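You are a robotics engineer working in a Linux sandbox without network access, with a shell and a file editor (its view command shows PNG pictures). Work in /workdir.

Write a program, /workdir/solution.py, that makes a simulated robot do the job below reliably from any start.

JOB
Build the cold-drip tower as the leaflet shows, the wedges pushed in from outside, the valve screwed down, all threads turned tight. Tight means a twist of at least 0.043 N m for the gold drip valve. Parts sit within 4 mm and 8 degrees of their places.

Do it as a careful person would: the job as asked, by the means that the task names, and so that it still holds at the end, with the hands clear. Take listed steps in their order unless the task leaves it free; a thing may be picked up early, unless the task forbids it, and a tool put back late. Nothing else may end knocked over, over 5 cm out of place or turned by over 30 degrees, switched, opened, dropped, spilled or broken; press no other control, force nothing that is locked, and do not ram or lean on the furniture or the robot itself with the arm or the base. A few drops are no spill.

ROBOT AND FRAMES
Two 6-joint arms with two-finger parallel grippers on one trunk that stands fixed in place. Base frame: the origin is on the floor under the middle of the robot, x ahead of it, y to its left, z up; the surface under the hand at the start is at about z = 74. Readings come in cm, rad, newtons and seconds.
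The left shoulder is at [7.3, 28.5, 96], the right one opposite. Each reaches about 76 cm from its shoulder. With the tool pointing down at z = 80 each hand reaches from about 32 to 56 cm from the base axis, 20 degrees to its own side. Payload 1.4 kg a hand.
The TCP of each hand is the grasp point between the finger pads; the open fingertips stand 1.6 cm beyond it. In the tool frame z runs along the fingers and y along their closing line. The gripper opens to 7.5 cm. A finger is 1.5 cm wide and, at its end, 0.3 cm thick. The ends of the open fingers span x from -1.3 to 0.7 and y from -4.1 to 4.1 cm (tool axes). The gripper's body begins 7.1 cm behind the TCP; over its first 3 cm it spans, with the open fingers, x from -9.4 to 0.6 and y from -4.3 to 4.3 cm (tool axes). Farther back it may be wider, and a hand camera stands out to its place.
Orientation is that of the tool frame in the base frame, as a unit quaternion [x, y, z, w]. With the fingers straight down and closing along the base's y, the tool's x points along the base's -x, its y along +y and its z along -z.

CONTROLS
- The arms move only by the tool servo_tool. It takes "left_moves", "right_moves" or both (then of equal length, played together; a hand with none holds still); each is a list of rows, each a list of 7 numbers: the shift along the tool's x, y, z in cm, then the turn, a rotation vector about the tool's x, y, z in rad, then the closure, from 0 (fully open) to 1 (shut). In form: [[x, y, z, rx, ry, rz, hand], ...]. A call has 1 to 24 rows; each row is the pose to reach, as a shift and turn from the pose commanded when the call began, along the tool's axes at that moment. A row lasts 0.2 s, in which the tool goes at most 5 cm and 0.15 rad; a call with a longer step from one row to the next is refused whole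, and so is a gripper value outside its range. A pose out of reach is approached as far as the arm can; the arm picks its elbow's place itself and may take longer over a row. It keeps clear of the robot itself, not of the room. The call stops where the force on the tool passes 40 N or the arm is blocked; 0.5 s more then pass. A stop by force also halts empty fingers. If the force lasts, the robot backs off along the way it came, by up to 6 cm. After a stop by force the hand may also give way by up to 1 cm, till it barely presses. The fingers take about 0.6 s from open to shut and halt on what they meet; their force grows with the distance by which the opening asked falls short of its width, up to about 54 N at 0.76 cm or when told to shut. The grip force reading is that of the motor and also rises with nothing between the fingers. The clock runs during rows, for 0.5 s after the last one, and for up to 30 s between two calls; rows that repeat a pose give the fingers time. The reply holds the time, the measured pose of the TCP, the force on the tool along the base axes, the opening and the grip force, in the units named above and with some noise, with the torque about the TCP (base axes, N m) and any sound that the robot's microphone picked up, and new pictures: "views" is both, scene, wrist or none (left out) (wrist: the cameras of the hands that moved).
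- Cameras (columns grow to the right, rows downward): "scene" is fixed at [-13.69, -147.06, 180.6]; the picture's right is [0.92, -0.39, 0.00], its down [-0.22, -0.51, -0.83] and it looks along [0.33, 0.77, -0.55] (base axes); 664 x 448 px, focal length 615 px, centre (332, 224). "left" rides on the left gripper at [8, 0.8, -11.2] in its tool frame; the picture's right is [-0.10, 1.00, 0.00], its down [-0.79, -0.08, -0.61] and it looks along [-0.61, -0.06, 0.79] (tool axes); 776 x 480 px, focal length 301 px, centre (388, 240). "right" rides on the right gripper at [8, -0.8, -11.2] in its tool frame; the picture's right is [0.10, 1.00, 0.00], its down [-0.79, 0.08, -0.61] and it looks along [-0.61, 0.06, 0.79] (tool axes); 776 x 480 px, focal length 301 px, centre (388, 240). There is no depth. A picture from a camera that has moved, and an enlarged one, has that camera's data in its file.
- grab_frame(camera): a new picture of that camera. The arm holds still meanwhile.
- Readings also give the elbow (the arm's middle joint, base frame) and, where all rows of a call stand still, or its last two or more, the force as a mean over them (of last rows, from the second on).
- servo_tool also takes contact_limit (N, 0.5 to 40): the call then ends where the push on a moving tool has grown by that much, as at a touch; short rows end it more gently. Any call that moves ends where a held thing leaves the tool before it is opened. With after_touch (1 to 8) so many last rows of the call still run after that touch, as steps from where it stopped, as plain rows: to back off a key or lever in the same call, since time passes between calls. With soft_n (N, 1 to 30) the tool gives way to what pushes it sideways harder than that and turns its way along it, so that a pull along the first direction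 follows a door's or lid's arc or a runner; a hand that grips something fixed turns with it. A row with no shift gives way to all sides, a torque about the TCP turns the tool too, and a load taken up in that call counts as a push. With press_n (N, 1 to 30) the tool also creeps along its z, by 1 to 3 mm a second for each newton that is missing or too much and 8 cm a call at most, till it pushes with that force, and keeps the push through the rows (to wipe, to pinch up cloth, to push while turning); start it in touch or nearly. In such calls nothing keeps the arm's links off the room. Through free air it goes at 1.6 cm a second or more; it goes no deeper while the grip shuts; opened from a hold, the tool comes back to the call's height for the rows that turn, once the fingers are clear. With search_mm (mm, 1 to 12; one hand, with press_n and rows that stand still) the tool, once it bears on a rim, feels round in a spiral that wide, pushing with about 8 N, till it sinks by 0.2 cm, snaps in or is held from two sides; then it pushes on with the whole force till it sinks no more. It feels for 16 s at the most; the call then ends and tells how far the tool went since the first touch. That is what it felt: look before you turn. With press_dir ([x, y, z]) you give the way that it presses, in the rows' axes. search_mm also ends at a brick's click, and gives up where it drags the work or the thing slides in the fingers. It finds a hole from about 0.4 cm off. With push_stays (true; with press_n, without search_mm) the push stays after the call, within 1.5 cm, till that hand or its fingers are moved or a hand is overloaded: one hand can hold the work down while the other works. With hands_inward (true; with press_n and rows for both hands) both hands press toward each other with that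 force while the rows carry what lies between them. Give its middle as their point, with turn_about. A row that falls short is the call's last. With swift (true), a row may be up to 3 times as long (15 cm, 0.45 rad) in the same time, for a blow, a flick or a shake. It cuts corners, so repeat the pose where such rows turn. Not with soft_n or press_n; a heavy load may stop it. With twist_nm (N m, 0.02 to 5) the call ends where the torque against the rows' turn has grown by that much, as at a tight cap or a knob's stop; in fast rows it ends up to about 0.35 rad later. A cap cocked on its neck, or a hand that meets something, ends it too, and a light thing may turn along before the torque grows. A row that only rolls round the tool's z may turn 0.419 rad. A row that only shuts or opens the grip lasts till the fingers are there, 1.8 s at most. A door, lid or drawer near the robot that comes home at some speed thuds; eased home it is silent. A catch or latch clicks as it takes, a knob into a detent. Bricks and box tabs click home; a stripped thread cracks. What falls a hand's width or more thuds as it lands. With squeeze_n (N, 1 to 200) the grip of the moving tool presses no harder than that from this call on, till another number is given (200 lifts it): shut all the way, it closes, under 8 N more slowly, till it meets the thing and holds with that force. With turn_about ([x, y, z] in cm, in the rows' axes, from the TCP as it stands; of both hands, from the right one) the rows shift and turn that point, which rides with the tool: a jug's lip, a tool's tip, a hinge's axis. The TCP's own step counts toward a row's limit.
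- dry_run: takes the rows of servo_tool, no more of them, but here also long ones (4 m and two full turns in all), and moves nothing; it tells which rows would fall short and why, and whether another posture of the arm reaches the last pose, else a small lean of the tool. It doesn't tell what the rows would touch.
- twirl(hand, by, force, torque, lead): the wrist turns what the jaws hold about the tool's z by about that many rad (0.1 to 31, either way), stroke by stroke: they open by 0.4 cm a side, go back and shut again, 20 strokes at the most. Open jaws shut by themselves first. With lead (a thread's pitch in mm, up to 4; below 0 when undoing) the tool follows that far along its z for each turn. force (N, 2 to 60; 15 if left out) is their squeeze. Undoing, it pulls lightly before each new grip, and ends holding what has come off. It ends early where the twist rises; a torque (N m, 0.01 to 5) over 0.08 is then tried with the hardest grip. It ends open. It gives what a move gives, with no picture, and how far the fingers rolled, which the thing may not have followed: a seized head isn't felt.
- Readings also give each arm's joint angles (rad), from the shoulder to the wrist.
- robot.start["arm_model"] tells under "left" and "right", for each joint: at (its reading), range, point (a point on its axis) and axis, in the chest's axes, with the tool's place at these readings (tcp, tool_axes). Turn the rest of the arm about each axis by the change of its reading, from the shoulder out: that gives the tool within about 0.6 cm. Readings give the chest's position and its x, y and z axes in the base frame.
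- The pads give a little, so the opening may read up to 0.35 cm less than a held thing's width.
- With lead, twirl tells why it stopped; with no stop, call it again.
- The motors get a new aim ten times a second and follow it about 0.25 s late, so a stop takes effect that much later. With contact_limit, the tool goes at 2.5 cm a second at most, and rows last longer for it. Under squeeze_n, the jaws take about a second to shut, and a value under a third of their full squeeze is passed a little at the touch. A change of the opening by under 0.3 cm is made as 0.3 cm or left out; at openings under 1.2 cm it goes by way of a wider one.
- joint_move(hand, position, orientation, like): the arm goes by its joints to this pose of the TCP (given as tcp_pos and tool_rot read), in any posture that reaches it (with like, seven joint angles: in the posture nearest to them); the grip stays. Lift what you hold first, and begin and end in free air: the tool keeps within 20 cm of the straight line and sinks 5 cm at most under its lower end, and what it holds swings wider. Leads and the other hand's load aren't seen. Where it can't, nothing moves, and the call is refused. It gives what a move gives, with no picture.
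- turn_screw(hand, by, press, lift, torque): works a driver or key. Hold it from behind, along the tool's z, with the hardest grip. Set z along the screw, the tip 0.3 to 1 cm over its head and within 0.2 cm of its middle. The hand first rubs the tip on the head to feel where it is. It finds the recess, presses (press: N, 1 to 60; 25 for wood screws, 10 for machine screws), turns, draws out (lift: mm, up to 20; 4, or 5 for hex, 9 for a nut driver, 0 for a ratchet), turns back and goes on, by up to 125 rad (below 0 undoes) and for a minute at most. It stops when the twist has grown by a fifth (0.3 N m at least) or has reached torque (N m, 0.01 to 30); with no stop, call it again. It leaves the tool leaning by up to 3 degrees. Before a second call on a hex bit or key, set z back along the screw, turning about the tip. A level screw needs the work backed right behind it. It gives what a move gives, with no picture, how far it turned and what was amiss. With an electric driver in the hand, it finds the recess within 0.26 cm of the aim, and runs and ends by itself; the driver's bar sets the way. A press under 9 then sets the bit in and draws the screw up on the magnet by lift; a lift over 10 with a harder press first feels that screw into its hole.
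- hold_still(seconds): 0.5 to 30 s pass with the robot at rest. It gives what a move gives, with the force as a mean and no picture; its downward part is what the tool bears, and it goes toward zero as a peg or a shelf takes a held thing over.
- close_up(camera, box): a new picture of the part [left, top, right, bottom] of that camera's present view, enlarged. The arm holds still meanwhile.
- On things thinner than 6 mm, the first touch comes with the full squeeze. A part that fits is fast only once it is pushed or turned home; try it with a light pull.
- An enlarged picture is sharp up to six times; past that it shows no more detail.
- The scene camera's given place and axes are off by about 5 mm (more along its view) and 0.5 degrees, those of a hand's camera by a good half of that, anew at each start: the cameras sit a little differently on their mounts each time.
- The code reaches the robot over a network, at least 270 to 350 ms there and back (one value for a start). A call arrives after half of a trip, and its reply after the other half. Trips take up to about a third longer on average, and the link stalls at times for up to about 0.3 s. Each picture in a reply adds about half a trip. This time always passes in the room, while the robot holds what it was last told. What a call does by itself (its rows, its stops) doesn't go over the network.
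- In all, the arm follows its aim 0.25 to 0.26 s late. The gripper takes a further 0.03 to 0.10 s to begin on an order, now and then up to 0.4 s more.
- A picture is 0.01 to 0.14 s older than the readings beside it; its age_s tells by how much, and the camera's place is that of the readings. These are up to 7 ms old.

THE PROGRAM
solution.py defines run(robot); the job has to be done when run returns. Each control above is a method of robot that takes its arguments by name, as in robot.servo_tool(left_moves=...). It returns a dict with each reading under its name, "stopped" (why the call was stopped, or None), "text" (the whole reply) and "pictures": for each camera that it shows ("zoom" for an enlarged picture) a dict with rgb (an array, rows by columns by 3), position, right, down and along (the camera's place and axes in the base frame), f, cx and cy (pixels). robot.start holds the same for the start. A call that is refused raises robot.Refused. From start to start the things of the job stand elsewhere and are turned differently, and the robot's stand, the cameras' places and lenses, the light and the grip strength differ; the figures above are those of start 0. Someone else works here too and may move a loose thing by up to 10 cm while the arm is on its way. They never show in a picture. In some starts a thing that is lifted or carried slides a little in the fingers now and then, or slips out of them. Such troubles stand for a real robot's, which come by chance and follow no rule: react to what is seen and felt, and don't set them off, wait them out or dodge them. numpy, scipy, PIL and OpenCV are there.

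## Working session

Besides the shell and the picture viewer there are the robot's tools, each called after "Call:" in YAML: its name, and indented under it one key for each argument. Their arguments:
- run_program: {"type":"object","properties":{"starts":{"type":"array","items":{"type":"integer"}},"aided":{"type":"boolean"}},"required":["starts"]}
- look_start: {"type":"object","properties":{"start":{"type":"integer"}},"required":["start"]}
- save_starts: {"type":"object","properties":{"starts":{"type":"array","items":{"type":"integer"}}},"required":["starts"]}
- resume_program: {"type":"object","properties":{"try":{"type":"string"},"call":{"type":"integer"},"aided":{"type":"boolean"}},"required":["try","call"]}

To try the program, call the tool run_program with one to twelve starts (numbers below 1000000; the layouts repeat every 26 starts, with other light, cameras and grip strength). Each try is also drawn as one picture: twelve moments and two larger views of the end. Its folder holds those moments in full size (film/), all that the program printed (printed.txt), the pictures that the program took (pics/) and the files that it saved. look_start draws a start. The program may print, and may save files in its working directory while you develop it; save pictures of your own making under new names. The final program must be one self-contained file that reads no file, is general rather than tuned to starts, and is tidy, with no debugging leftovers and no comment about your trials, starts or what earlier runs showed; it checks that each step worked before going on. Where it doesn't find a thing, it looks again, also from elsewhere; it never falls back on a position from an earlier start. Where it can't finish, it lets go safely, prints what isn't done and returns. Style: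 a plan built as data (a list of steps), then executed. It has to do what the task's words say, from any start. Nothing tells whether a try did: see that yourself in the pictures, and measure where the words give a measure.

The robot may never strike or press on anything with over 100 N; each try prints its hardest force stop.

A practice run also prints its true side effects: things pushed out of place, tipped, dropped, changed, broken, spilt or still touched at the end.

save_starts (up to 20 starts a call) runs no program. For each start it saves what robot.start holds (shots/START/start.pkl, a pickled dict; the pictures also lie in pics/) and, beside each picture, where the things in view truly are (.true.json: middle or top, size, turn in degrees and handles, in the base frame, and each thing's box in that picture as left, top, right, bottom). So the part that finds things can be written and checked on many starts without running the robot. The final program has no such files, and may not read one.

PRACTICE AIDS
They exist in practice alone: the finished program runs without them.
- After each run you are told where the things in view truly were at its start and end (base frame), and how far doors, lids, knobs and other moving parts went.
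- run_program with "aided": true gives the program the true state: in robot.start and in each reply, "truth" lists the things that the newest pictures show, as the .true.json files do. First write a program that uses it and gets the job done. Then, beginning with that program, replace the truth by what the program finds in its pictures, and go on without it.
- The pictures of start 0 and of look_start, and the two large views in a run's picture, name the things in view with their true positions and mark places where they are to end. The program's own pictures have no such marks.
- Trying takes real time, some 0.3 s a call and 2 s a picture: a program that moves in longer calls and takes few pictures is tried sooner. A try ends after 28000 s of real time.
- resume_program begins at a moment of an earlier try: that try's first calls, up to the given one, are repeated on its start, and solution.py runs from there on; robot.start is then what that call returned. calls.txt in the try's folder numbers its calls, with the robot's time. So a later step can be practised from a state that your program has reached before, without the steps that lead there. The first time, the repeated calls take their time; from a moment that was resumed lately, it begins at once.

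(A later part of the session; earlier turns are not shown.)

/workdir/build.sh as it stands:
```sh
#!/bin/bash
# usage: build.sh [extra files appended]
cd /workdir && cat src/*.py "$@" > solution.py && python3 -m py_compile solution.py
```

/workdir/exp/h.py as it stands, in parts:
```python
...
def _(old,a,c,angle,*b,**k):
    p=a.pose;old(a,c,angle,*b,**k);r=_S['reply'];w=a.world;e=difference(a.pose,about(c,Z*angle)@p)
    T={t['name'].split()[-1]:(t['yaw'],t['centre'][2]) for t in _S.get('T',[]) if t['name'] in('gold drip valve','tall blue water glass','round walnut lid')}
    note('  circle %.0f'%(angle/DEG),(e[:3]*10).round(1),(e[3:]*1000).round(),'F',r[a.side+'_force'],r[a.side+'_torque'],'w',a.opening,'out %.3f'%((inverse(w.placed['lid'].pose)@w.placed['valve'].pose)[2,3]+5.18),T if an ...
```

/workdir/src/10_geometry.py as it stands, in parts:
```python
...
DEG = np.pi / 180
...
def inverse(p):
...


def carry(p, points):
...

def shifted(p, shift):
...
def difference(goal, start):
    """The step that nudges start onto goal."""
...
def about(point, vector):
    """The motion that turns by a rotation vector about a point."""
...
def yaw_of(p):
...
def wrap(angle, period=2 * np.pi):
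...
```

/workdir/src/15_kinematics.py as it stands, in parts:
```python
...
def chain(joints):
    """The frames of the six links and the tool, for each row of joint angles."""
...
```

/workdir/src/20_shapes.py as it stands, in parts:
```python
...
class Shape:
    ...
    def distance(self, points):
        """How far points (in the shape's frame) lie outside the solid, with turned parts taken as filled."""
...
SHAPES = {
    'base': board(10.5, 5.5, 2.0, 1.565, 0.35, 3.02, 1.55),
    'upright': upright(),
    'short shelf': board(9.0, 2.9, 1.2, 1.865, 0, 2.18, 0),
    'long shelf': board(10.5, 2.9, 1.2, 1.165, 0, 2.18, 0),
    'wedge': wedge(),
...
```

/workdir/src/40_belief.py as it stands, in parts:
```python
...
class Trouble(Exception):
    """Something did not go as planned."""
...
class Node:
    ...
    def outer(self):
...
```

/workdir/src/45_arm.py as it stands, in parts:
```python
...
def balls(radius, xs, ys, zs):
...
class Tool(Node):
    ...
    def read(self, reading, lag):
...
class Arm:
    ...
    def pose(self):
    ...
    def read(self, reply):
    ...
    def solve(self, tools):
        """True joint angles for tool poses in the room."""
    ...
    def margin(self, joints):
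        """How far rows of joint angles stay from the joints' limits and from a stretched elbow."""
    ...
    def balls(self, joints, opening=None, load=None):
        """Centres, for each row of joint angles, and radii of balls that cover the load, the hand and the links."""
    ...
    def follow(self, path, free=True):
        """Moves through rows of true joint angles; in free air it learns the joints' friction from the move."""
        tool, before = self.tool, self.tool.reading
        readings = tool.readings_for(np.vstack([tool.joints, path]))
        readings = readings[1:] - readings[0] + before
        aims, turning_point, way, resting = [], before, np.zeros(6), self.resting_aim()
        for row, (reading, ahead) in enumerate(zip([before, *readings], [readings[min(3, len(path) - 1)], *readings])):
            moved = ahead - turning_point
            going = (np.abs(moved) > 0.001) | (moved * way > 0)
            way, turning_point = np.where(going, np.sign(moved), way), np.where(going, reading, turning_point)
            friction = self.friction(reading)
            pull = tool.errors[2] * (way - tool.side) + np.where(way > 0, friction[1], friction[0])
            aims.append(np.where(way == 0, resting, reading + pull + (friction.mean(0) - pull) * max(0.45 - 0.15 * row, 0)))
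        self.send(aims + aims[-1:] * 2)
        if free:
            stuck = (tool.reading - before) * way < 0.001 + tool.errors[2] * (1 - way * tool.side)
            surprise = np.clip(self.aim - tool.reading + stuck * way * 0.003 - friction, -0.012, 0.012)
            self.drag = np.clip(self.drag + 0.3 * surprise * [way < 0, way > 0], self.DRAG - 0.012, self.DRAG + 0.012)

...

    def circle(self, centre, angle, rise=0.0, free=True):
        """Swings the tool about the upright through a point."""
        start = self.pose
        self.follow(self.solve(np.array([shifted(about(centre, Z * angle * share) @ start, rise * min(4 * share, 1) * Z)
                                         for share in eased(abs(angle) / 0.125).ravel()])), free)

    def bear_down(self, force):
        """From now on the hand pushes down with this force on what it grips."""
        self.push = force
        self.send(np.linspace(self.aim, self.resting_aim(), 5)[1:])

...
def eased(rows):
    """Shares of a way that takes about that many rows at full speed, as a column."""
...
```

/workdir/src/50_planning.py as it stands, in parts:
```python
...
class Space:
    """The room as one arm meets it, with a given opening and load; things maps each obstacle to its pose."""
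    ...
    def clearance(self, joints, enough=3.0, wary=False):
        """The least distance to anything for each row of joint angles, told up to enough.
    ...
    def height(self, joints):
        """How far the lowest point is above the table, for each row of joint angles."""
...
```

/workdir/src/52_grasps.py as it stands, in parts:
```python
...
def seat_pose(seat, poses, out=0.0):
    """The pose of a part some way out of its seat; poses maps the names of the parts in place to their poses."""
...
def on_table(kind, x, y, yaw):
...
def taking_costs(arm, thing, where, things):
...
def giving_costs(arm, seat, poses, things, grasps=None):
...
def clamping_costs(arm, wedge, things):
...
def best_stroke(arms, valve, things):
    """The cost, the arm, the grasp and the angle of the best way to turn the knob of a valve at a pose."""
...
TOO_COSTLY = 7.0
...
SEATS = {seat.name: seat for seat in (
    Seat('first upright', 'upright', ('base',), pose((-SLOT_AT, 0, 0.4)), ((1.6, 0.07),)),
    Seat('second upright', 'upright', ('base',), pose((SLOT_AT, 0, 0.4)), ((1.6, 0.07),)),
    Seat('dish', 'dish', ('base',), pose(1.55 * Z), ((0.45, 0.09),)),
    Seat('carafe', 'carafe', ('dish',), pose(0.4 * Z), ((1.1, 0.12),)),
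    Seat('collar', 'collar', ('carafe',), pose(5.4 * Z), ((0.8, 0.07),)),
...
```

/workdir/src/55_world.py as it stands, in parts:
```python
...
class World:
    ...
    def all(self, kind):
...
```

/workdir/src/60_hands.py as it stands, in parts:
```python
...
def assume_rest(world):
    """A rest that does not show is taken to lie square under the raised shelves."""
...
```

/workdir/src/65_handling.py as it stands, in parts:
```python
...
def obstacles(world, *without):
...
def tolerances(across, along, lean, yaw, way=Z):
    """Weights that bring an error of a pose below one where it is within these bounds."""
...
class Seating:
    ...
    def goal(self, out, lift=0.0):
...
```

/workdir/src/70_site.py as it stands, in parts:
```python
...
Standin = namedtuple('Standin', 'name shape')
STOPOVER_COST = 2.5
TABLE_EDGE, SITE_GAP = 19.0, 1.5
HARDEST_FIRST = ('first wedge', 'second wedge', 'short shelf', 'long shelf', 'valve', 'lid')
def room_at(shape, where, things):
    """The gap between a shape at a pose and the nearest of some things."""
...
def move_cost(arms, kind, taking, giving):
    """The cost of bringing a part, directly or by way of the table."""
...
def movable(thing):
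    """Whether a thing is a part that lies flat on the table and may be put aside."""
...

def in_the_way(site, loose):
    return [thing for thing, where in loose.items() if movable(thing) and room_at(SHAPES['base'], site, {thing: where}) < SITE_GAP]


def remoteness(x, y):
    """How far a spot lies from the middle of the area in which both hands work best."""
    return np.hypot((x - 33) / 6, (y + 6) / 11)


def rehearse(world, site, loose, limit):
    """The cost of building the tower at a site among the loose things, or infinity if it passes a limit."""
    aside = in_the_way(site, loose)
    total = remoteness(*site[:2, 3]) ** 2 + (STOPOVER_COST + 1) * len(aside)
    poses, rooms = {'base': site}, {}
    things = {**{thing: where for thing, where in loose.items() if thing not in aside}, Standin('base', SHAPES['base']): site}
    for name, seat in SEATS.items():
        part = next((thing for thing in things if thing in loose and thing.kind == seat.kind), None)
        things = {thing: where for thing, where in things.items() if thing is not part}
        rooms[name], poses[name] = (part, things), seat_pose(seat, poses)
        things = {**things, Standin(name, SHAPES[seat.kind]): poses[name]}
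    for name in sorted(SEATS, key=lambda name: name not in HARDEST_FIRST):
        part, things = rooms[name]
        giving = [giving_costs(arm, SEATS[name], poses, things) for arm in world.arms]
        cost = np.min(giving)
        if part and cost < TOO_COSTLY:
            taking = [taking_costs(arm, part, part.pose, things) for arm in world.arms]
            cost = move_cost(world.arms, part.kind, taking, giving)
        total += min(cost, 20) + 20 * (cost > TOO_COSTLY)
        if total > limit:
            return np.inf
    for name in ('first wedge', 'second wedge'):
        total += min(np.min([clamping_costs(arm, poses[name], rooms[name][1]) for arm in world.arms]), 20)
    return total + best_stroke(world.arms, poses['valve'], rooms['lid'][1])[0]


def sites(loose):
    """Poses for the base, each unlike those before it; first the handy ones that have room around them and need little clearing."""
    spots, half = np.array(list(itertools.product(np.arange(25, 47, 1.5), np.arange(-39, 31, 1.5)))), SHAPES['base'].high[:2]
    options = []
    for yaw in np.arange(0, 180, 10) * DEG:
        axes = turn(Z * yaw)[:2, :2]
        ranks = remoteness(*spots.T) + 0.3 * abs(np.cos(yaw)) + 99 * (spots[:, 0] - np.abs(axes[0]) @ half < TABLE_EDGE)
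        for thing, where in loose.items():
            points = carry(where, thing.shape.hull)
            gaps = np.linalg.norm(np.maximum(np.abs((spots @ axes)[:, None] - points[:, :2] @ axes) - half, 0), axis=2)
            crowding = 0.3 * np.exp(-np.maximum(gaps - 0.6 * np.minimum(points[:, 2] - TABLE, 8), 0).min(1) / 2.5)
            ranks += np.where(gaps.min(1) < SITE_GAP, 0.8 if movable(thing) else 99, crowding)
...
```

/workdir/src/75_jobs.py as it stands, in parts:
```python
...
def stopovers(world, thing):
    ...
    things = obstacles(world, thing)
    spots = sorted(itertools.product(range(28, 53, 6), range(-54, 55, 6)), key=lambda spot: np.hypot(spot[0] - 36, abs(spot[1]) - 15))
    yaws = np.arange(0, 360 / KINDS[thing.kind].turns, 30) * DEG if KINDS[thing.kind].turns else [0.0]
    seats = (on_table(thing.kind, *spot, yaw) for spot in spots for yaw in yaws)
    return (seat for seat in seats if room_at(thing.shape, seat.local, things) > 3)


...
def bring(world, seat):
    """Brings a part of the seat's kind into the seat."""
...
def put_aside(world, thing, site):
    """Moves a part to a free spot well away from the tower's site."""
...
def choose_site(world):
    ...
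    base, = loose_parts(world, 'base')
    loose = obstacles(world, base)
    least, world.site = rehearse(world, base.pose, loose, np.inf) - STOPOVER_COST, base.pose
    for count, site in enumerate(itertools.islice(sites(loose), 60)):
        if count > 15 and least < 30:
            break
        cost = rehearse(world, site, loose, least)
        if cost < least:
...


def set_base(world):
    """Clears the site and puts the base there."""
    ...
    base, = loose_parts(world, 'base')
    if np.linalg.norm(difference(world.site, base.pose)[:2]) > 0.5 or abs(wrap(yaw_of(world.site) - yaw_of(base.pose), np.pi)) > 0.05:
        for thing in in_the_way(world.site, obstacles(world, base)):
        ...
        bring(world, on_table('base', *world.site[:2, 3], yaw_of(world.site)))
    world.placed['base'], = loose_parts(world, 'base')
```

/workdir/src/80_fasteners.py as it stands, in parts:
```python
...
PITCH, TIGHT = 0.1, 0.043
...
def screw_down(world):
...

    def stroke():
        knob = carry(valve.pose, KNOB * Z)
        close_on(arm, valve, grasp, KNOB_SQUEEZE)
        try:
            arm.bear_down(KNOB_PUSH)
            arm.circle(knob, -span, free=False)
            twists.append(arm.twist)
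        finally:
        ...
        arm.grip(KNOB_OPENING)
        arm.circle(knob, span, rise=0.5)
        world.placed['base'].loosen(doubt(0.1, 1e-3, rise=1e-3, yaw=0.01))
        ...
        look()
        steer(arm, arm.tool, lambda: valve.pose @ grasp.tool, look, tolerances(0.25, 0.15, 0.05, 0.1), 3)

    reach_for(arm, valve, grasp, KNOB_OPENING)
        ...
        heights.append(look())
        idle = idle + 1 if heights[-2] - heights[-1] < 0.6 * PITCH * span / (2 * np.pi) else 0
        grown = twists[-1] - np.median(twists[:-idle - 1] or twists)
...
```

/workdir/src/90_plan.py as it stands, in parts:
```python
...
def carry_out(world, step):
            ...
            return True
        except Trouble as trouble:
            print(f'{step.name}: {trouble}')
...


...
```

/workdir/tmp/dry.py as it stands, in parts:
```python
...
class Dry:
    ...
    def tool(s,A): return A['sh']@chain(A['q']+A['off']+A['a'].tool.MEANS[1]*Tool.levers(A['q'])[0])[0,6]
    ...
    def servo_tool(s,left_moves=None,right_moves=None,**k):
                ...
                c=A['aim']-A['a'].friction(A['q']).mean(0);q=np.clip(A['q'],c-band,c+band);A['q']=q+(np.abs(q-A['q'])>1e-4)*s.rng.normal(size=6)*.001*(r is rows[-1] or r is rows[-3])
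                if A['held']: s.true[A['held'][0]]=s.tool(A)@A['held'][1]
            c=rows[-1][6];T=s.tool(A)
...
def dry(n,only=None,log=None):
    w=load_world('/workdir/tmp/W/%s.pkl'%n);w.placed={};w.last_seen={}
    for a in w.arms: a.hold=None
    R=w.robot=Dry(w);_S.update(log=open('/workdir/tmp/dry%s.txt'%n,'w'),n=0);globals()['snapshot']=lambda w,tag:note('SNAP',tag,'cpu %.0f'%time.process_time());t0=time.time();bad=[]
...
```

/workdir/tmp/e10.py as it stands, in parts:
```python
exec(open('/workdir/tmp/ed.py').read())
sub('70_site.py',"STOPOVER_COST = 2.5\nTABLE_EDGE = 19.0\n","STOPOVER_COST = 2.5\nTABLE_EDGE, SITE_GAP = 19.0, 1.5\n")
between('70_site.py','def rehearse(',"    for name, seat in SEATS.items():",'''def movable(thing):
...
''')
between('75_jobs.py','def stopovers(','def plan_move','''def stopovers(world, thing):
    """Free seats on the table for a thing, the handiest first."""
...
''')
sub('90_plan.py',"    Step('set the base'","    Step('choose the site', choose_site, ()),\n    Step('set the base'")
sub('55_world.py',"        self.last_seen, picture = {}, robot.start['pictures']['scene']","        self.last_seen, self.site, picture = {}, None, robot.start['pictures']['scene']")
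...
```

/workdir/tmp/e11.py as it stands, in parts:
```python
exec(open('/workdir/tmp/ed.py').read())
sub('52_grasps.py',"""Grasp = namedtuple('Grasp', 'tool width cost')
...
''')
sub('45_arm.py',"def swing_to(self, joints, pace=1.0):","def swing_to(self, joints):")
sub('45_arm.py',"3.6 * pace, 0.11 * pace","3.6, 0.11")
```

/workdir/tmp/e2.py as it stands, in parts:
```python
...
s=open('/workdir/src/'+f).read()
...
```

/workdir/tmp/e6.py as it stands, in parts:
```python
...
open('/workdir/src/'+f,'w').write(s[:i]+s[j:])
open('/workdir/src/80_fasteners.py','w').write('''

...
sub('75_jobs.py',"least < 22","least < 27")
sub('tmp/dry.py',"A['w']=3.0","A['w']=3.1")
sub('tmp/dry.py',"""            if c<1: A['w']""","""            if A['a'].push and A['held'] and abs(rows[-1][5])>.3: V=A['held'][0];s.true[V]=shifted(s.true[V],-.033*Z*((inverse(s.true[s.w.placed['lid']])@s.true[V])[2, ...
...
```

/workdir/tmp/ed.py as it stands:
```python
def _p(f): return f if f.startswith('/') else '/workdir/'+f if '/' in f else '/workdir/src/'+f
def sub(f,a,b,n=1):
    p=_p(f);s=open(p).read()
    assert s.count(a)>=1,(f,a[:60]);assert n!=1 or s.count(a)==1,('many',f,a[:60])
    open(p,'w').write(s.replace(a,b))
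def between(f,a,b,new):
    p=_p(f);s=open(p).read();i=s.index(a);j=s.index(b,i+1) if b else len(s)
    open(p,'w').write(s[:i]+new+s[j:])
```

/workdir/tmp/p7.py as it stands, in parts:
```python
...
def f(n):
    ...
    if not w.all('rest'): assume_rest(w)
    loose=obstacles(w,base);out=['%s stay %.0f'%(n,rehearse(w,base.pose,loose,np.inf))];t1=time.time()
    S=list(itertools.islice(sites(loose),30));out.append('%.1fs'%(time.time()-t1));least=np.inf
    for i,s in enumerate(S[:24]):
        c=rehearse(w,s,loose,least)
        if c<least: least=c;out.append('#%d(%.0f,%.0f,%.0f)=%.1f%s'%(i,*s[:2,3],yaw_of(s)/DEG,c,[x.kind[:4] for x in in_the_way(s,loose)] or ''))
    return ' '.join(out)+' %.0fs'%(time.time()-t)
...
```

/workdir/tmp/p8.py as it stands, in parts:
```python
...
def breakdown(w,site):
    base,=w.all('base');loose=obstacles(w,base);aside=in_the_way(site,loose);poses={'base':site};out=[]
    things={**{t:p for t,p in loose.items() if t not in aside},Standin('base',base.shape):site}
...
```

```bash
cd /workdir && cat > tmp/e12.py <<'EOF'
exec(open('/workdir/tmp/ed.py').read())
between('70_site.py','def in_the_way(','def remoteness','''def clearing_costs(world, loose):
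    """What it costs to put each movable part aside before the building begins."""
    return {thing: min(np.min([taking_costs(arm, thing, where, obstacles(world, thing)) for arm in world.arms]), 40) + STOPOVER_COST + 1
            for thing, where in loose.items() if movable(thing)}


''')
between('70_site.py','def rehearse(','def sites(','''def rehearse(world, site, loose, clearing, limit=np.inf):
    """The cost of building the tower at a site among the loose things (infinite past a limit), and the parts to put aside first."""
    aside = [thing for thing in clearing if room_at(SHAPES['base'], site, {thing: loose[thing]}) < SITE_GAP]
    total, poses, rooms = remoteness(*site[:2, 3]) ** 2 + sum(clearing[thing] for thing in aside), {'base': site}, {}
    things = {**{thing: where for thing, where in loose.items() if thing not in aside}, Standin('base', SHAPES['base']): site}
    for name, seat in SEATS.items():
        part = next((thing for thing in things if thing in loose and thing.kind == seat.kind), None)
        things = {thing: where for thing, where in things.items() if thing is not part}
        rooms[name], poses[name] = (part, things), seat_pose(seat, poses)
        things = {**things, Standin(name, SHAPES[seat.kind]): poses[name]}
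    for name in sorted(SEATS, key=lambda name: name not in HARDEST_FIRST):
        part, things = rooms[name]
        giving = [giving_costs(arm, SEATS[name], poses, things) for arm in world.arms]
        cost = np.min(giving)
        total += 20 * (cost > TOO_COSTLY)
        if part and cost < TOO_COSTLY:
            early = clearing.get(part, np.inf) + cost
            cost = move_cost(world.arms, part.kind, [taking_costs(arm, part, part.pose, things) for arm in world.arms], giving)
            aside += [part] * bool(early < cost - 1)
            cost = min(cost, early)
        total += min(cost, 30)
        if total > limit:
            return np.inf, aside
    for name in ('first wedge', 'second wedge'):
        total += min(np.min([clamping_costs(arm, poses[name], rooms[name][1]) for arm in world.arms]), 20)
    return total + best_stroke(world.arms, poses['valve'], rooms['lid'][1])[0], aside


''')
between('75_jobs.py',"    least, world.site = rehearse","def set_base",'''    clearing = clearing_costs(world, loose)
    least, world.site = rehearse(world, base.pose, loose, clearing)[0] - STOPOVER_COST, base.pose
    for count, site in enumerate(itertools.islice(sites(loose), 50)):
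        if count > 15 and least < 33:
            break
        cost = rehearse(world, site, loose, clearing, least)[0]
        if cost < least:
            least, world.site = cost, site


''')
between('75_jobs.py',"    if np.linalg.norm(difference(world.site","    world.placed['base'], =",'''    loose = obstacles(world, base)
    for thing in rehearse(world, world.site, loose, clearing_costs(world, loose))[1]:
        put_aside(world, thing, world.site)
    if np.linalg.norm(difference(world.site, base.pose)[:2]) > 0.5 or abs(wrap(yaw_of(world.site) - yaw_of(base.pose), np.pi)) > 0.05:
        bring(world, on_table('base', *world.site[:2, 3], yaw_of(world.site)))
''')
sub('tmp/p7.py',"out=['%s stay %.0f'%(n,rehearse(w,base.pose,loose,np.inf))]","cl=clearing_costs(w,loose);out=['%s stay %.0f'%(n,rehearse(w,base.pose,loose,cl)[0])]")
sub('tmp/p7.py',"c=rehearse(w,s,loose,least)","c,aside=rehearse(w,s,loose,cl,least)")
sub('tmp/p7.py',"in_the_way(s,loose)","aside")
sub('tmp/p8.py',"aside=in_the_way(site,loose)","aside=rehearse(w,site,loose,clearing_costs(w,loose))[1]")
sub('tmp/dry.py',"w.placed={};w.last_seen={}","w.placed={};w.last_seen={}\n    if not w.all('rest'): assume_rest(w)")
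EOF
python3 tmp/e12.py; ./build.sh exp/h.py; python3 tmp/p7.py 19 12; timeout 500 python3 tmp/dry.py 2 19; grep -h "TROUBLE\|PICK" tmp/dry2.txt tmp/dry19.txt | cut -c1-100 | awk '{printf "%s | ", $0} END {print ""}' | sed 's/  */ /g' | cut -c1-3500
```

```text
19 stay 93 0.9s #0(34,-4,90)=57.9['shor', 'wedg'] #1(36,-2,100)=57.3['wedg'] #3(36,-3,60)=57.2['shor', 'wedg'] #4(34,2,90)=56.0['wedg'] #12(37,2,70)=53.8['wedg'] 33s
12 stay 97 0.9s #0(31,-10,20)=39.0['lid'] #4(31,-12,0)=37.0['coll', 'lid'] 22s
2: robot 1797s pics 506 cpu 55s []
19: robot 1656s pics 487 cpu 87s []
dish: there is no clear way for the right arm
 0 0.0 PICK short shelf left cost 1.59 tilt 35 [28.4 -4.23 74.6 ] | 29 52.2 PICK base left cost 0.52 tilt 30 [45.53 -5.28 74.99] | 59 103.5 PICK upright left cost 0.58 tilt 40 [59.09 18.64 86.3 ] | 102 166.8 PICK upright left cost 0.59 tilt 40 [58.97 9.56 86.29] | 144 232.9 PICK dish right cost 1.97 tilt 15 [ 30.64 -26.09 74.75] | 160 271.4 TROUBLE there is no clear way for the right arm | 162 276.7 TROUBLE there is no clear way for the right arm | 189 323.3 PICK carafe right cost 1.59 tilt 15 [ 52.01 -54.57 77.1 ] | 235 412.0 PICK collar right cost 2.13 tilt 15 [ 30.22 -42.91 74.95] | 279 491.0 PICK short shelf left cost 1.81 tilt 35 [51.82 53.87 74.57] | 314 566.0 PICK short shelf right cost 5.31 tilt 4 [ 27.97 -29.96 74.66] | 400 674.2 PICK brewing glass right cost 1.85 tilt 20 [ 39.85 -23.45 76.65] | 442 744.8 PICK basket right cost 0.61 tilt 20 [ 38.98 -39.05 76.34] | 490 811.6 PICK spreader right cost 1.81 tilt 30 [ 49.95 -40.73 75. ] | 531 878.5 PICK long shelf left cost 0.29 tilt 30 [37.11 28.09 75.24] | 586 956.1 PICK wedge right cost 1.06 tilt 30 [ 50.59 -17.9 74.89] | 645 1058.8 PICK wedge right cost 3.8 tilt 10 [ 52.69 -32.73 74.89] | 707 1163.7 PICK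 blue glass right cost 0.22 tilt 30 [ 60.39 -23.87 77.75] | 750 1240.4 PICK lid right cost 0.73 tilt 38 [ 60.8 -50.45 74.87] | 793 1314.0 PICK valve right cost 1.94 tilt 60 [ 63.27 -42.4 74.77] | 0 0.0 PICK wedge right cost 79.91 tilt 20 [ 22.55 -12.55 74.89] | 30 57.1 PICK base right cost 0.52 tilt 20 [43.38 -2.05 74.99] | 58 103.3 PICK upright left cost 0.53 tilt 25 [56.48 24.99 86.31] | 108 185.3 PICK upright left cost 0.59 tilt 40 [61.3 32.61 86.32] | 148 243.1 PICK dish right cost 1.97 tilt 15 [ 36.04 -58.35 74.74] | 163 275.7 TROUBLE there is no clear way for the right arm | 165 281.0 TROUBLE there is no clear way for the right arm | 194 338.4 PICK carafe right cost 1.22 tilt 15 [ 36.01 -47.02 77.1 ] | 240 427.9 PICK collar right cost 1.18 tilt 15 [ 52.28 -54.22 74.95] | 287 522.2 PICK short shelf right cost 6.72 tilt 50 [22.87 5.7 74.65] | 375 627.6 PICK brewing glass right cost 1.29 tilt 15 [ 36.94 -25.11 76.65] | 417 697.8 PICK basket right cost 0.71 tilt 30 [ 61.39 -40.55 76.35] | 466 769.6 PICK spreader right cost 1.81 tilt 30 [ 39.25 -39.09 75. ] | 506 829.8 PICK long shelf left cost 1.22 tilt 30 [42.81 29.6 75.72] | 561 909.1 PICK wedge right cost 1.2 tilt 30 [ 42.5 -18.83 74.89] | 623 1019.5 PICK wedge right cost 2.1 tilt 15 [ 27.8 -41.73 74.92] | 653 1077.0 PICK wedge right cost 1.41 tilt 38 [ 33.79 -18. 74.92] | 713 1179.2 PICK blue glass right cost 0.22 tilt 30 [ 52.05 -21.78 77.75] | 755 1250.5 PICK lid right cost 0.67 tilt 30 [ 51.49 -34.59 74.88] | 797 1319.0 PICK valve right cost 0.54 tilt 72 [ 28.98 -33.26 74.82] | 
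```

```bash
cd /workdir; grep -n "def wedge" -A14 src/20_shapes.py | cut -c1-190; grep -n "TABLE_LOW" src/*.py | head -2 | cut -c1-200; awk '$1>=155 && $1<=190' tmp/dry2.txt | cut -c1-150 | head -20
```

```text
162:def wedge():
163-    head, pin, half, high, tip = 2.0, 2.4, 0.34, 0.7, 0.14
164-    plan = [(0, -half), (pin - 0.64, -half), (pin, -tip), (pin, tip), (pin - 0.64, half), (0, half)]
165-    lines = box_lines(0.04 - head, -0.02, 0.76, 0.04, 1.77) + [((pin, y, 0), (pin, y, high)) for y in (-tip, tip)]
166-    for z in (0, high):
167-        lines += loop([(x, y, z) for x, y in plan])[:-1]
168-    return Shape([box(0.04 - head, -0.02, 0.76, 0.04, 1.77), box(0, pin - 0.64, half, 0, high), box(0, pin, tip, 0, high)], lines=lines)
169-
170-
171-def shelf_rest():
172-    rails = [((-8.0, 8.0), (y - 0.6, y + 0.6), (0, 1.2)) for y in (-4.5, 4.5)]
173-    lines = [np.add(line, (0, y, 0)) for y in (-4.5, 4.5) for line in box_lines(-8.0, 8.0, 0.6, 0, 1.2)]
174-    return Shape(rails + [box(-1.2, 1.2, 3.9, 0, 0.4)], lines=lines + [((x, -3.9, 0.4), (x, 3.9, 0.4)) for x in (-1.2, 1.2)])
175-
176-
src/35_finding.py:16:TABLE_LOW, TABLE_HIGH = np.array([15, -80]), np.array([88, 66])
src/35_finding.py:103:    xs, ys = np.mgrid[TABLE_LOW[0]:TABLE_HIGH[0]:step, TABLE_LOW[1]:TABLE_HIGH[1]:step]
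 155  256.1   steer r tool z2.29 [-0.5 -0.1 -0. ] [0 1 1] x0.3 F [0, 0, 0] w 7.3  r:dis90
 158  261.6   held [-0.34 -0.49  0.1   2.62 -0.26 -0.82] w 5.7
 158  261.6 PLACE dish
 160  271.4 TROUBLE there is no clear way for the right arm
 162  276.7 TROUBLE there is no clear way for the right arm
 163  279.1 PLACE dish
 175  304.0   cams [[32.0, -11.0, 95.0], [45.0, 34.0, 96.0]]
 178  308.0   steer r dish z3.70 [ 0.6 -0.  -0.1] [ 6 -8 12] x0.2 F [0, 0, 0] w 5.7 l:col- r:bas90 r:dis90 l:bas90 l:dis90 r:bas90 r:dis90 l:bas90 l:d
 181  311.3   steer r dish z2.40 [ 0.2 -0.6 -0. ] [ 0  2 -3] x0.6 F [0, 0, 0] w 5.7  r:bas90 r:dis90 l:bas90 l:dis90
 184  314.7   DROP dish True gate 0.45 out 0.01 [1.9 1.6]  r:bas90 r:dis90 l:bas90 l:dis90
 189  323.3   check [ 1.8  1.6 -0.1  8.8 -4.9 -4.4] :bas90 r:dis90 l:bas90 l:dis90
 189  323.3 SNAP dish cpu 34
 189  323.3 STEP carafe
 189  323.3 PICK carafe right cost 1.59 tilt 15 [ 52.01 -54.57  77.1 ]
```

```bash
cd /workdir && cat > tmp/h9.py <<'EOF'
import sys;A=sys.argv[1:];sys.argv=sys.argv[:1]
exec(open('/workdir/tmp/dry.py').read().split("if __name__")[0])
np.set_printoptions(suppress=True,linewidth=200,precision=2)
_r=Space.route
def route(s,goal):
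    try: return _r(s,goal)
    except Blocked:
        a=s.arm;T=a.tool.outer@chain(goal)[0];print('BLOCKED start',a.joints,a.pose[:3,3],'goal',goal,'\ntool',T[6][:3,3],'z',T[6][:3,2],'x',T[6][:3,0],'room',s.clearance(np.array([a.joints,goal])),'margin',a.margin(goal[None]),'h',s.height(np.array([a.joints,goal])),'base',a.world.placed['base'].pose[:3,3],yaw_of(a.world.placed['base'].pose)/DEG)
        c,r=a.balls(goal,load=s.load)
        for t in a.world.things:
            d=t.shape.distance(carry(inverse(t.pose),c[0]))-r
            if d.min()<3 and t is not a.held: print('  near',t.kind,d.min().round(1),c[0][d.argmin()],r[d.argmin()])
        raise SystemExit
Space.route=route
dry(A[0])
EOF
python3 tmp/h9.py 2
```

```text
BLOCKED start [-0.21  0.22  0.96 -1.18  0.25 -1.62] [ 30.65 -26.43  79.32] goal [ 0.7   0.82 -0.07 -0.53 -0.15  0.68] 
tool [ 36.46 -11.4   80.  ] z [-0.05 -0.25 -0.97] x [-0.17 -0.95  0.26] room [ 3.   -1.36] margin [0.48] h [3.01 3.69] base [32.42 -5.97 74.  ] 169.94232755543027
  near base 1.7 [ 39.19 -12.21  77.69] 0.0
  near upright -1.4 [37.75 -4.57 89.02] 3.1
```

```bash
cd /workdir && grep "circle\|TROUBLE\|STEP scr" tmp/dry2.txt | cut -c1-150 | sed -n '1,8p;36,52p'; grep "circle\|TROUBLE\|STEP scr" tmp/dry0.txt | cut -c1-150 | tail -5;  grep "steer" tmp/dry0.txt | tail -3 | cut -c1-120
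```

```text
 800 1291.5 STEP screw the valve down
 813 1323.1   circle -120 [ 0.4  0.1 -0.4] [-1. -0. -0.] F [0, 0, 0] [0, 0, 0] w 2.5 out 0.206 {}
 816 1331.6   circle 120 [-0.1  0.2  5.7] [-1.  1. -0.] F [0, 0, 0] [0, 0, 0] w 5.0 out 0.206 
 823 1346.0   circle -120 [ 0.2 -0.7  0.6] [-5. -4. -2.] F [0, 0, 0] [0, 0, 0] w 2.5 out 0.557 {}
 826 1354.5   circle 120 [0.2 0.4 6.2] [ 0. -1.  1.] F [0, 0, 0] [0, 0, 0] w 5.0 out 0.557 
 835 1371.2   circle -120 [ 1.1 -0.6  0.6] [-4. -8. -1.] F [0, 0, 0] [0, 0, 0] w 2.5 out 0.754 {}
 838 1379.7   circle 120 [-0.5 -0.4  5. ] [ 0.  1. -2.] F [0, 0, 0] [0, 0, 0] w 5.0 out 0.754 
 845 1393.5   circle -120 [ 0.7 -0.9  0.1] [-4. -4. -2.] F [0, 0, 0] [0, 0, 0] w 2.5 out 0.683 {}
 988 1708.0   circle 110 [-0.3 -0.5  4.5] [ 0. -0. -0.] F [0, 0, 0] [0, 0, 0] w 5.0 out 1.390 
 995 1721.4   circle -110 [ 0.5 -0.5  1.1] [-5. -2. -1.] F [0, 0, 0] [0, 0, 0] w 2.5 out 1.159 {}
 998 1729.7   circle 110 [ 0.3 -0.1  4.2] [ 3. -0.  0.] F [0, 0, 0] [0, 0, 0] w 5.0 out 1.159 
1005 1742.7   circle -110 [ 1.  -0.3  0.6] [-2. -2.  1.] F [0, 0, 0] [0, 0, 0] w 2.5 out 1.022 {}
1008 1751.0   circle 110 [ 0.2 -0.5  5.1] [-1. -0.  0.] F [0, 0, 0] [0, 0, 0] w 5.0 out 1.022 
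1015 1763.8   circle -110 [ 0.2 -0.   0.7] [-2. -2. -0.] F [0, 0, 0] [0, 0, 0] w 2.5 out 0.507 {}
1018 1772.1   circle 110 [ 0.1 -0.3  5. ] [-1.  0.  1.] F [0, 0, 0] [0, 0, 0] w 5.0 out 0.507 
1025 1785.7   circle -110 [ 0.4 -0.3  1.4] [-3. -6. -1.] F [0, 0, 0] [0, 0, 0] w 2.5 out 0.438 {}
1028 1794.0   circle 110 [ 0.1 -0.4  4.6] [ 1.  0. -0.] F [0, 0, 0] [0, 0, 0] w 5.0 out 0.438 
1035 1807.2   circle -110 [ 0.7 -0.6  0.8] [-3. -7. -1.] F [0, 0, 0] [0, 0, 0] w 2.5 out 0.421 {}
1038 1815.5   circle 110 [-0.2 -0.3  4.8] [ 1.  0. -1.] F [0, 0, 0] [0, 0, 0] w 5.0 out 0.421 
1045 1828.3   circle -110 [ 0.2 -0.2  0.6] [-2. -2. -0.] F [0, 0, 0] [0, 0, 0] w 2.5 out 0.317 {}
1048 1836.6   circle 110 [-0.2  0.5  4.7] [ 3.  1. -1.] F [0, 0, 0] [0, 0, 0] w 5.0 out 0.317 
1055 1849.8   circle -110 [ 0.3 -0.5  1.1] [-4. -4. -1.] F [0, 0, 0] [0, 0, 0] w 2.5 out -0.180 {}
1058 1858.1   circle 110 [0.1 0.  4.9] [-1.  0.  1.] F [0, 0, 0] [0, 0, 0] w 5.0 out -0.180 
1065 1871.3   circle -110 [ 0.1 -0.4  1.5] [-4. -6. -1.] F [0, 0, 0] [0, 0, 0] w 2.5 out -0.158 {}
1068 1879.6   circle 110 [ 0.2 -0.   4.2] [ 3. -0.  0.] F [0, 0, 0] [0, 0, 0] w 5.0 out -0.158 
```

```bash
cd /workdir && cat > tmp/e14.py <<'EOF'
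exec(open('/workdir/tmp/ed.py').read())
sub('45_arm.py',"""        tool, before = self.tool, self.tool.reading
""","""        if np.isnan(path).any():
            raise Trouble(f'the {self.side} arm cannot reach there')
        tool, before = self.tool, self.tool.reading
""")
sub('90_plan.py',"        except Trouble as trouble:","        except (Trouble, world.robot.Refused, np.linalg.LinAlgError) as trouble:")
sub('tmp/dry.py',"                if A['held']: s.true","                if A['held'] and A['held'][0] not in s.w.placed.values(): s.true")
EOF
python3 tmp/e14.py; ./build.sh exp/h.py; timeout 560 python3 tmp/dry.py 0 12; tmp/pk.sh tmp/dry{0,12}.txt
```

```text
0: robot 1734s pics 486 cpu 64s []
12: robot 77s pics 13 cpu 53s ['set the base']
set the base: there is no room for the lid on the table
set the base: there is no room for the lid on the table
set the base: there is no room for the lid on the table
set the base: there is no room for the lid on the table
set the base: there is no room for the lid on the table
tmp/dry0.txt: wed lef 1.1/30 | TBL bas rig 0.47/30 | TBL upr lef 0.59/40 | upr lef 0.57/40 | dis rig 2.75/15 | car rig 2.08/38 | col rig 1.1/15 | sho she rig 3.98/50 | bre gla rig 1.89/20 | bas rig 1.06/15 | spr rig 1.81/30 | lon she rig 0.32/38 | wed rig 2.86/10 | wed rig 1.12/30 | blu gla rig 0.22/30 | lid rig 0.66/30 | val rig 1.13/84 | 
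tmp/dry12.txt: col lef 0.48/30 | TBL **28  TROUBLE there is no room for the lid on the table** **31  TROUBLE there is no room for the lid on the table** **34  TROUBLE there is no room for the lid on the table** **36  TROUBLE there is no room for the lid on the table** **38  TROUBLE there is no room for the lid on the table** 
```

```bash
cd /workdir && cat > tmp/e15.py <<'EOF'
exec(open('/workdir/tmp/ed.py').read())
sub('75_jobs.py',"""    spots = sorted(itertools.product(range(28, 53, 6), range(-54, 55, 6)), key=lambda spot: np.hypot(spot[0] - 36, abs(spot[1]) - 15))
""","""    spots = sorted(itertools.product(range(28, 62, 3), range(-54, 55, 3)),
                   key=lambda spot: np.hypot(spot[0] - 36, abs(spot[1]) - 15) + 25 * (spot[0] % 2 or spot[1] % 2))
""")
sub('75_jobs.py',"seat.local, things) > 3)","seat.local, things) > 2.5)")
EOF
python3 tmp/e15.py; ./build.sh exp/h.py; timeout 560 python3 tmp/dry.py 12 8; tmp/pk.sh tmp/dry{12,8}.txt
```

```text
12: robot 1922s pics 547 cpu 68s []
8: robot 1793s pics 501 cpu 50s []
screw the valve down: the left arm cannot reach there
screw the valve down: the left arm cannot reach there
screw the valve down: the left arm cannot reach there
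dish: the dish does not sit in its place
dish: the dish does not sit in its place
tmp/dry12.txt: col lef 0.48/30 | TBL lid lef 0.36/30 | TBL bas rig 0.49/30 | TBL upr lef 0.76/55 | upr lef 0.97/70 | dis rig 2.06/15 | **210  TROUBLE the dish does not sit in its place** dis rig 4.95/15 | **254  TROUBLE the dish does not sit in its place** dis rig 5.36/15 | car lef 2.6/20 | col lef 2.2/30 | sho she lef 3.48/20 | TBL sho she rig 3.37/4 | bre gla rig 1.73/15 | bas rig 0.62/20 | spr lef 1.85/38 | lon she lef 0.46/45 | wed lef 4.35/30 | wed lef 2.31/45 | blu gla rig 0.22/30 | lid lef 0.73/38 | val rig 0.81/60 | 
tmp/dry8.txt: bas lef 0.63/38 | TBL upr lef 0.87/70 | upr lef 0.87/70 | dis rig 2.05/15 | car rig 1.8/15 | col rig 1.43/15 | sho she lef 0.94/20 | TBL sho she rig 6.83/4 | bre gla rig 2.05/20 | bas rig 0.79/30 | spr rig 1.81/30 | lon she lef 0.96/45 | wed rig 1.06/30 | wed rig 1.98/30 | blu gla rig 0.22/30 | lid rig 1.39/50 | val rig 0.55/72 | **886  TROUBLE the left arm cannot reach there** **920  TROUBLE the left arm cannot reach there** **978  TROUBLE the left arm cannot reach there** 
```

```bash
cd /workdir && cat src/15_kinematics.py | sed -n 20,54p; awk '$1>=868 && $1<=886' tmp/dry8.txt | cut -c1-110
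```

```text
        frames[:, i, a, a] = frames[:, i, b, b] = cosine[:, i]
        frames[:, i, b, a], frames[:, i, a, b] = sine[:, i], -sine[:, i]
    for i in range(1, 7):
        frames[:, i] = frames[:, i - 1] @ frames[:, i]
    return frames


def joints_for(tools):
    """The joint angles, elbow up, for tool poses; not numbers where a pose is beyond the arm's length."""
    wrist = tools @ inverse(FLANGE)
    bearing = np.arctan2(wrist[..., 1, 3], wrist[..., 0, 3])
    cosine, sine = np.cos(bearing)[..., None], np.sin(bearing)[..., None]
    onward = cosine * wrist[..., 0, :] + sine * wrist[..., 1, :]
    sideways = cosine * wrist[..., 1, :] - sine * wrist[..., 0, :]
    pitch = np.arctan2(onward[..., 2], wrist[..., 2, 2])
    out = onward[..., 3] - LINKS[4, 2] * np.sin(pitch) - LINKS[1, 0]
    up = wrist[..., 2, 3] - LINKS[4, 2] * np.cos(pitch)
    upper, lower, span = LINKS[2, 2], np.linalg.norm(LINKS[3]), np.hypot(out, up)
    with np.errstate(invalid='ignore'):
        shoulder = np.arctan2(out, up) - np.arccos((upper ** 2 + span ** 2 - lower ** 2) / (2 * upper * span))
        elbow = np.arccos((span ** 2 - upper ** 2 - lower ** 2) / (2 * upper * lower)) - np.arctan2(LINKS[3, 0], LINKS[3, 2])
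    return np.stack([bearing, shoulder, elbow, pitch - shoulder - elbow, -np.arcsin(np.clip(sideways[..., 2], -1, 1)),
                     np.arctan2(sideways[..., 0], sideways[..., 1])], -1)


def jacobian(frames, point):
    """The nudge of the tool, about a point, for each joint's turn."""
    axes = frames[range(6), :3, AXES]
    return np.hstack([cross(axes, point - frames[:6, :3, 3]), axes]).T


def read_joints(reply, side):
    sign = 1 if side == 'right' else -1
    raw = np.array(reply[side + '_joint angles'])[[0, 1, 3, 4, 5, 6]]
    return (raw - np.pi / 2 * np.array([0, 0, 1, 1, 1, 0])) * (sign, 1, 1, 1, -sign, -sign)
 870 1470.5   circle 110 [-0.4  0.   5.4] [ 1.  1. -0.] F [0, 0, 0] [0, 0, 0] w 5.0 out 0.138 
 873 1474.4   steer l tool z30.26 [-0.2 -0.2 -0.1] [22  7 29] x0.4 F [0, 0, 0] w 5.0  l:lid90 l:val90 l:lid90 
 877 1484.3   circle -110 [ 0.2 -0.6 -0.7] [-2.  2. -1.] F [0, 0, 0] [0, 0, 0] w 2.5 out 0.105 {}
 880 1492.6   circle 110 [-0.2  0.2  5.3] [ 2.  1. -1.] F [0, 0, 0] [0, 0, 0] w 5.0 out 0.105 
 883 1496.7   steer l tool z30.22 [-0.6 -0.2  0. ] [40  1 76] x0.8 F [0, 0, 0] w 5.0  l:lid90 l:val90 l:lid90 
 886 1501.5 TROUBLE the left arm cannot reach there
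```

```bash
cd /workdir && cat > tmp/e16.py <<'EOF'
exec(open('/workdir/tmp/ed.py').read())
between('45_arm.py',"    def circle(","    def bear_down",'''    def circle(self, centre, angle, rise=0.0, free=True):
        """Swings the tool about the upright through a point, as far as the arm can; tells by what angle."""
        start, shares = self.pose, eased(abs(angle) / 0.125).ravel()
        path = self.solve(np.array([shifted(about(centre, Z * angle * share) @ start, rise * min(4 * share, 1) * Z) for share in shares]))
        count = max(np.cumprod(self.margin(path) > 0.01).sum(), 1)
        self.follow(path[:count], free)
        return angle * shares[count - 1]

''')
sub('80_fasteners.py',"            arm.circle(knob, -span, free=False)\n","            angle = -arm.circle(knob, -span, free=False)\n")
sub('80_fasteners.py',"arm.circle(knob, span, rise=0.5)","arm.circle(knob, angle, rise=0.5)")
sub('80_fasteners.py',"tolerances(0.25, 0.15, 0.05, 0.1), 3)\n","tolerances(0.25, 0.15, 0.03, 0.05), 3)\n        return angle\n")
sub('80_fasteners.py',"        stroke()\n","        due = PITCH * stroke() / (2 * np.pi)\n")
sub('80_fasteners.py',"< 0.6 * PITCH * span / (2 * np.pi) else 0","< 0.6 * due else 0")
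sub('exp/h.py',"p=a.pose;old(a,c,angle,*b,**k);r=","p=a.pose;angle=old(a,c,angle,*b,**k);r=")
sub('exp/h.py',"T if angle<0 else '')","T if angle<0 else '');return angle")
EOF
python3 tmp/e16.py; ./build.sh exp/h.py; timeout 560 python3 tmp/dry.py 8 3; tmp/pk.sh tmp/dry{8,3}.txt; rm -rf runs/01[89]* runs/02[0-4]* runs/026*
```

```text
8: robot 1697s pics 484 cpu 50s []
3: robot 1823s pics 507 cpu 61s []
tmp/dry8.txt: bas lef 0.63/38 | TBL upr lef 0.87/70 | upr lef 0.87/70 | dis rig 2.05/15 | car rig 1.8/15 | col rig 1.43/15 | sho she lef 0.94/20 | TBL sho she rig 6.83/4 | bre gla rig 2.05/20 | bas rig 0.79/30 | spr rig 1.81/30 | lon she lef 0.96/45 | wed rig 1.06/30 | wed rig 1.98/30 | blu gla rig 0.22/30 | lid rig 1.39/50 | val rig 0.55/72 | 
tmp/dry3.txt: wed lef 2.42/0 | TBL bas rig 0.47/30 | TBL upr rig 0.87/70 | upr lef 0.58/40 | dis rig 1.96/15 | car rig 1.36/15 | col rig 1.58/15 | sho she lef 1.46/35 | TBL sho she rig 4.07/4 | bre gla rig 1.74/20 | bas lef 1.3/30 | spr rig 1.81/30 | lon she rig 0.46/30 | wed rig 1.9/20 | wed lef 1.2/30 | blu gla rig 0.35/38 | lid rig 0.66/30 | val rig 1.73/120 | TBL val rig 1.05/72 | 
```

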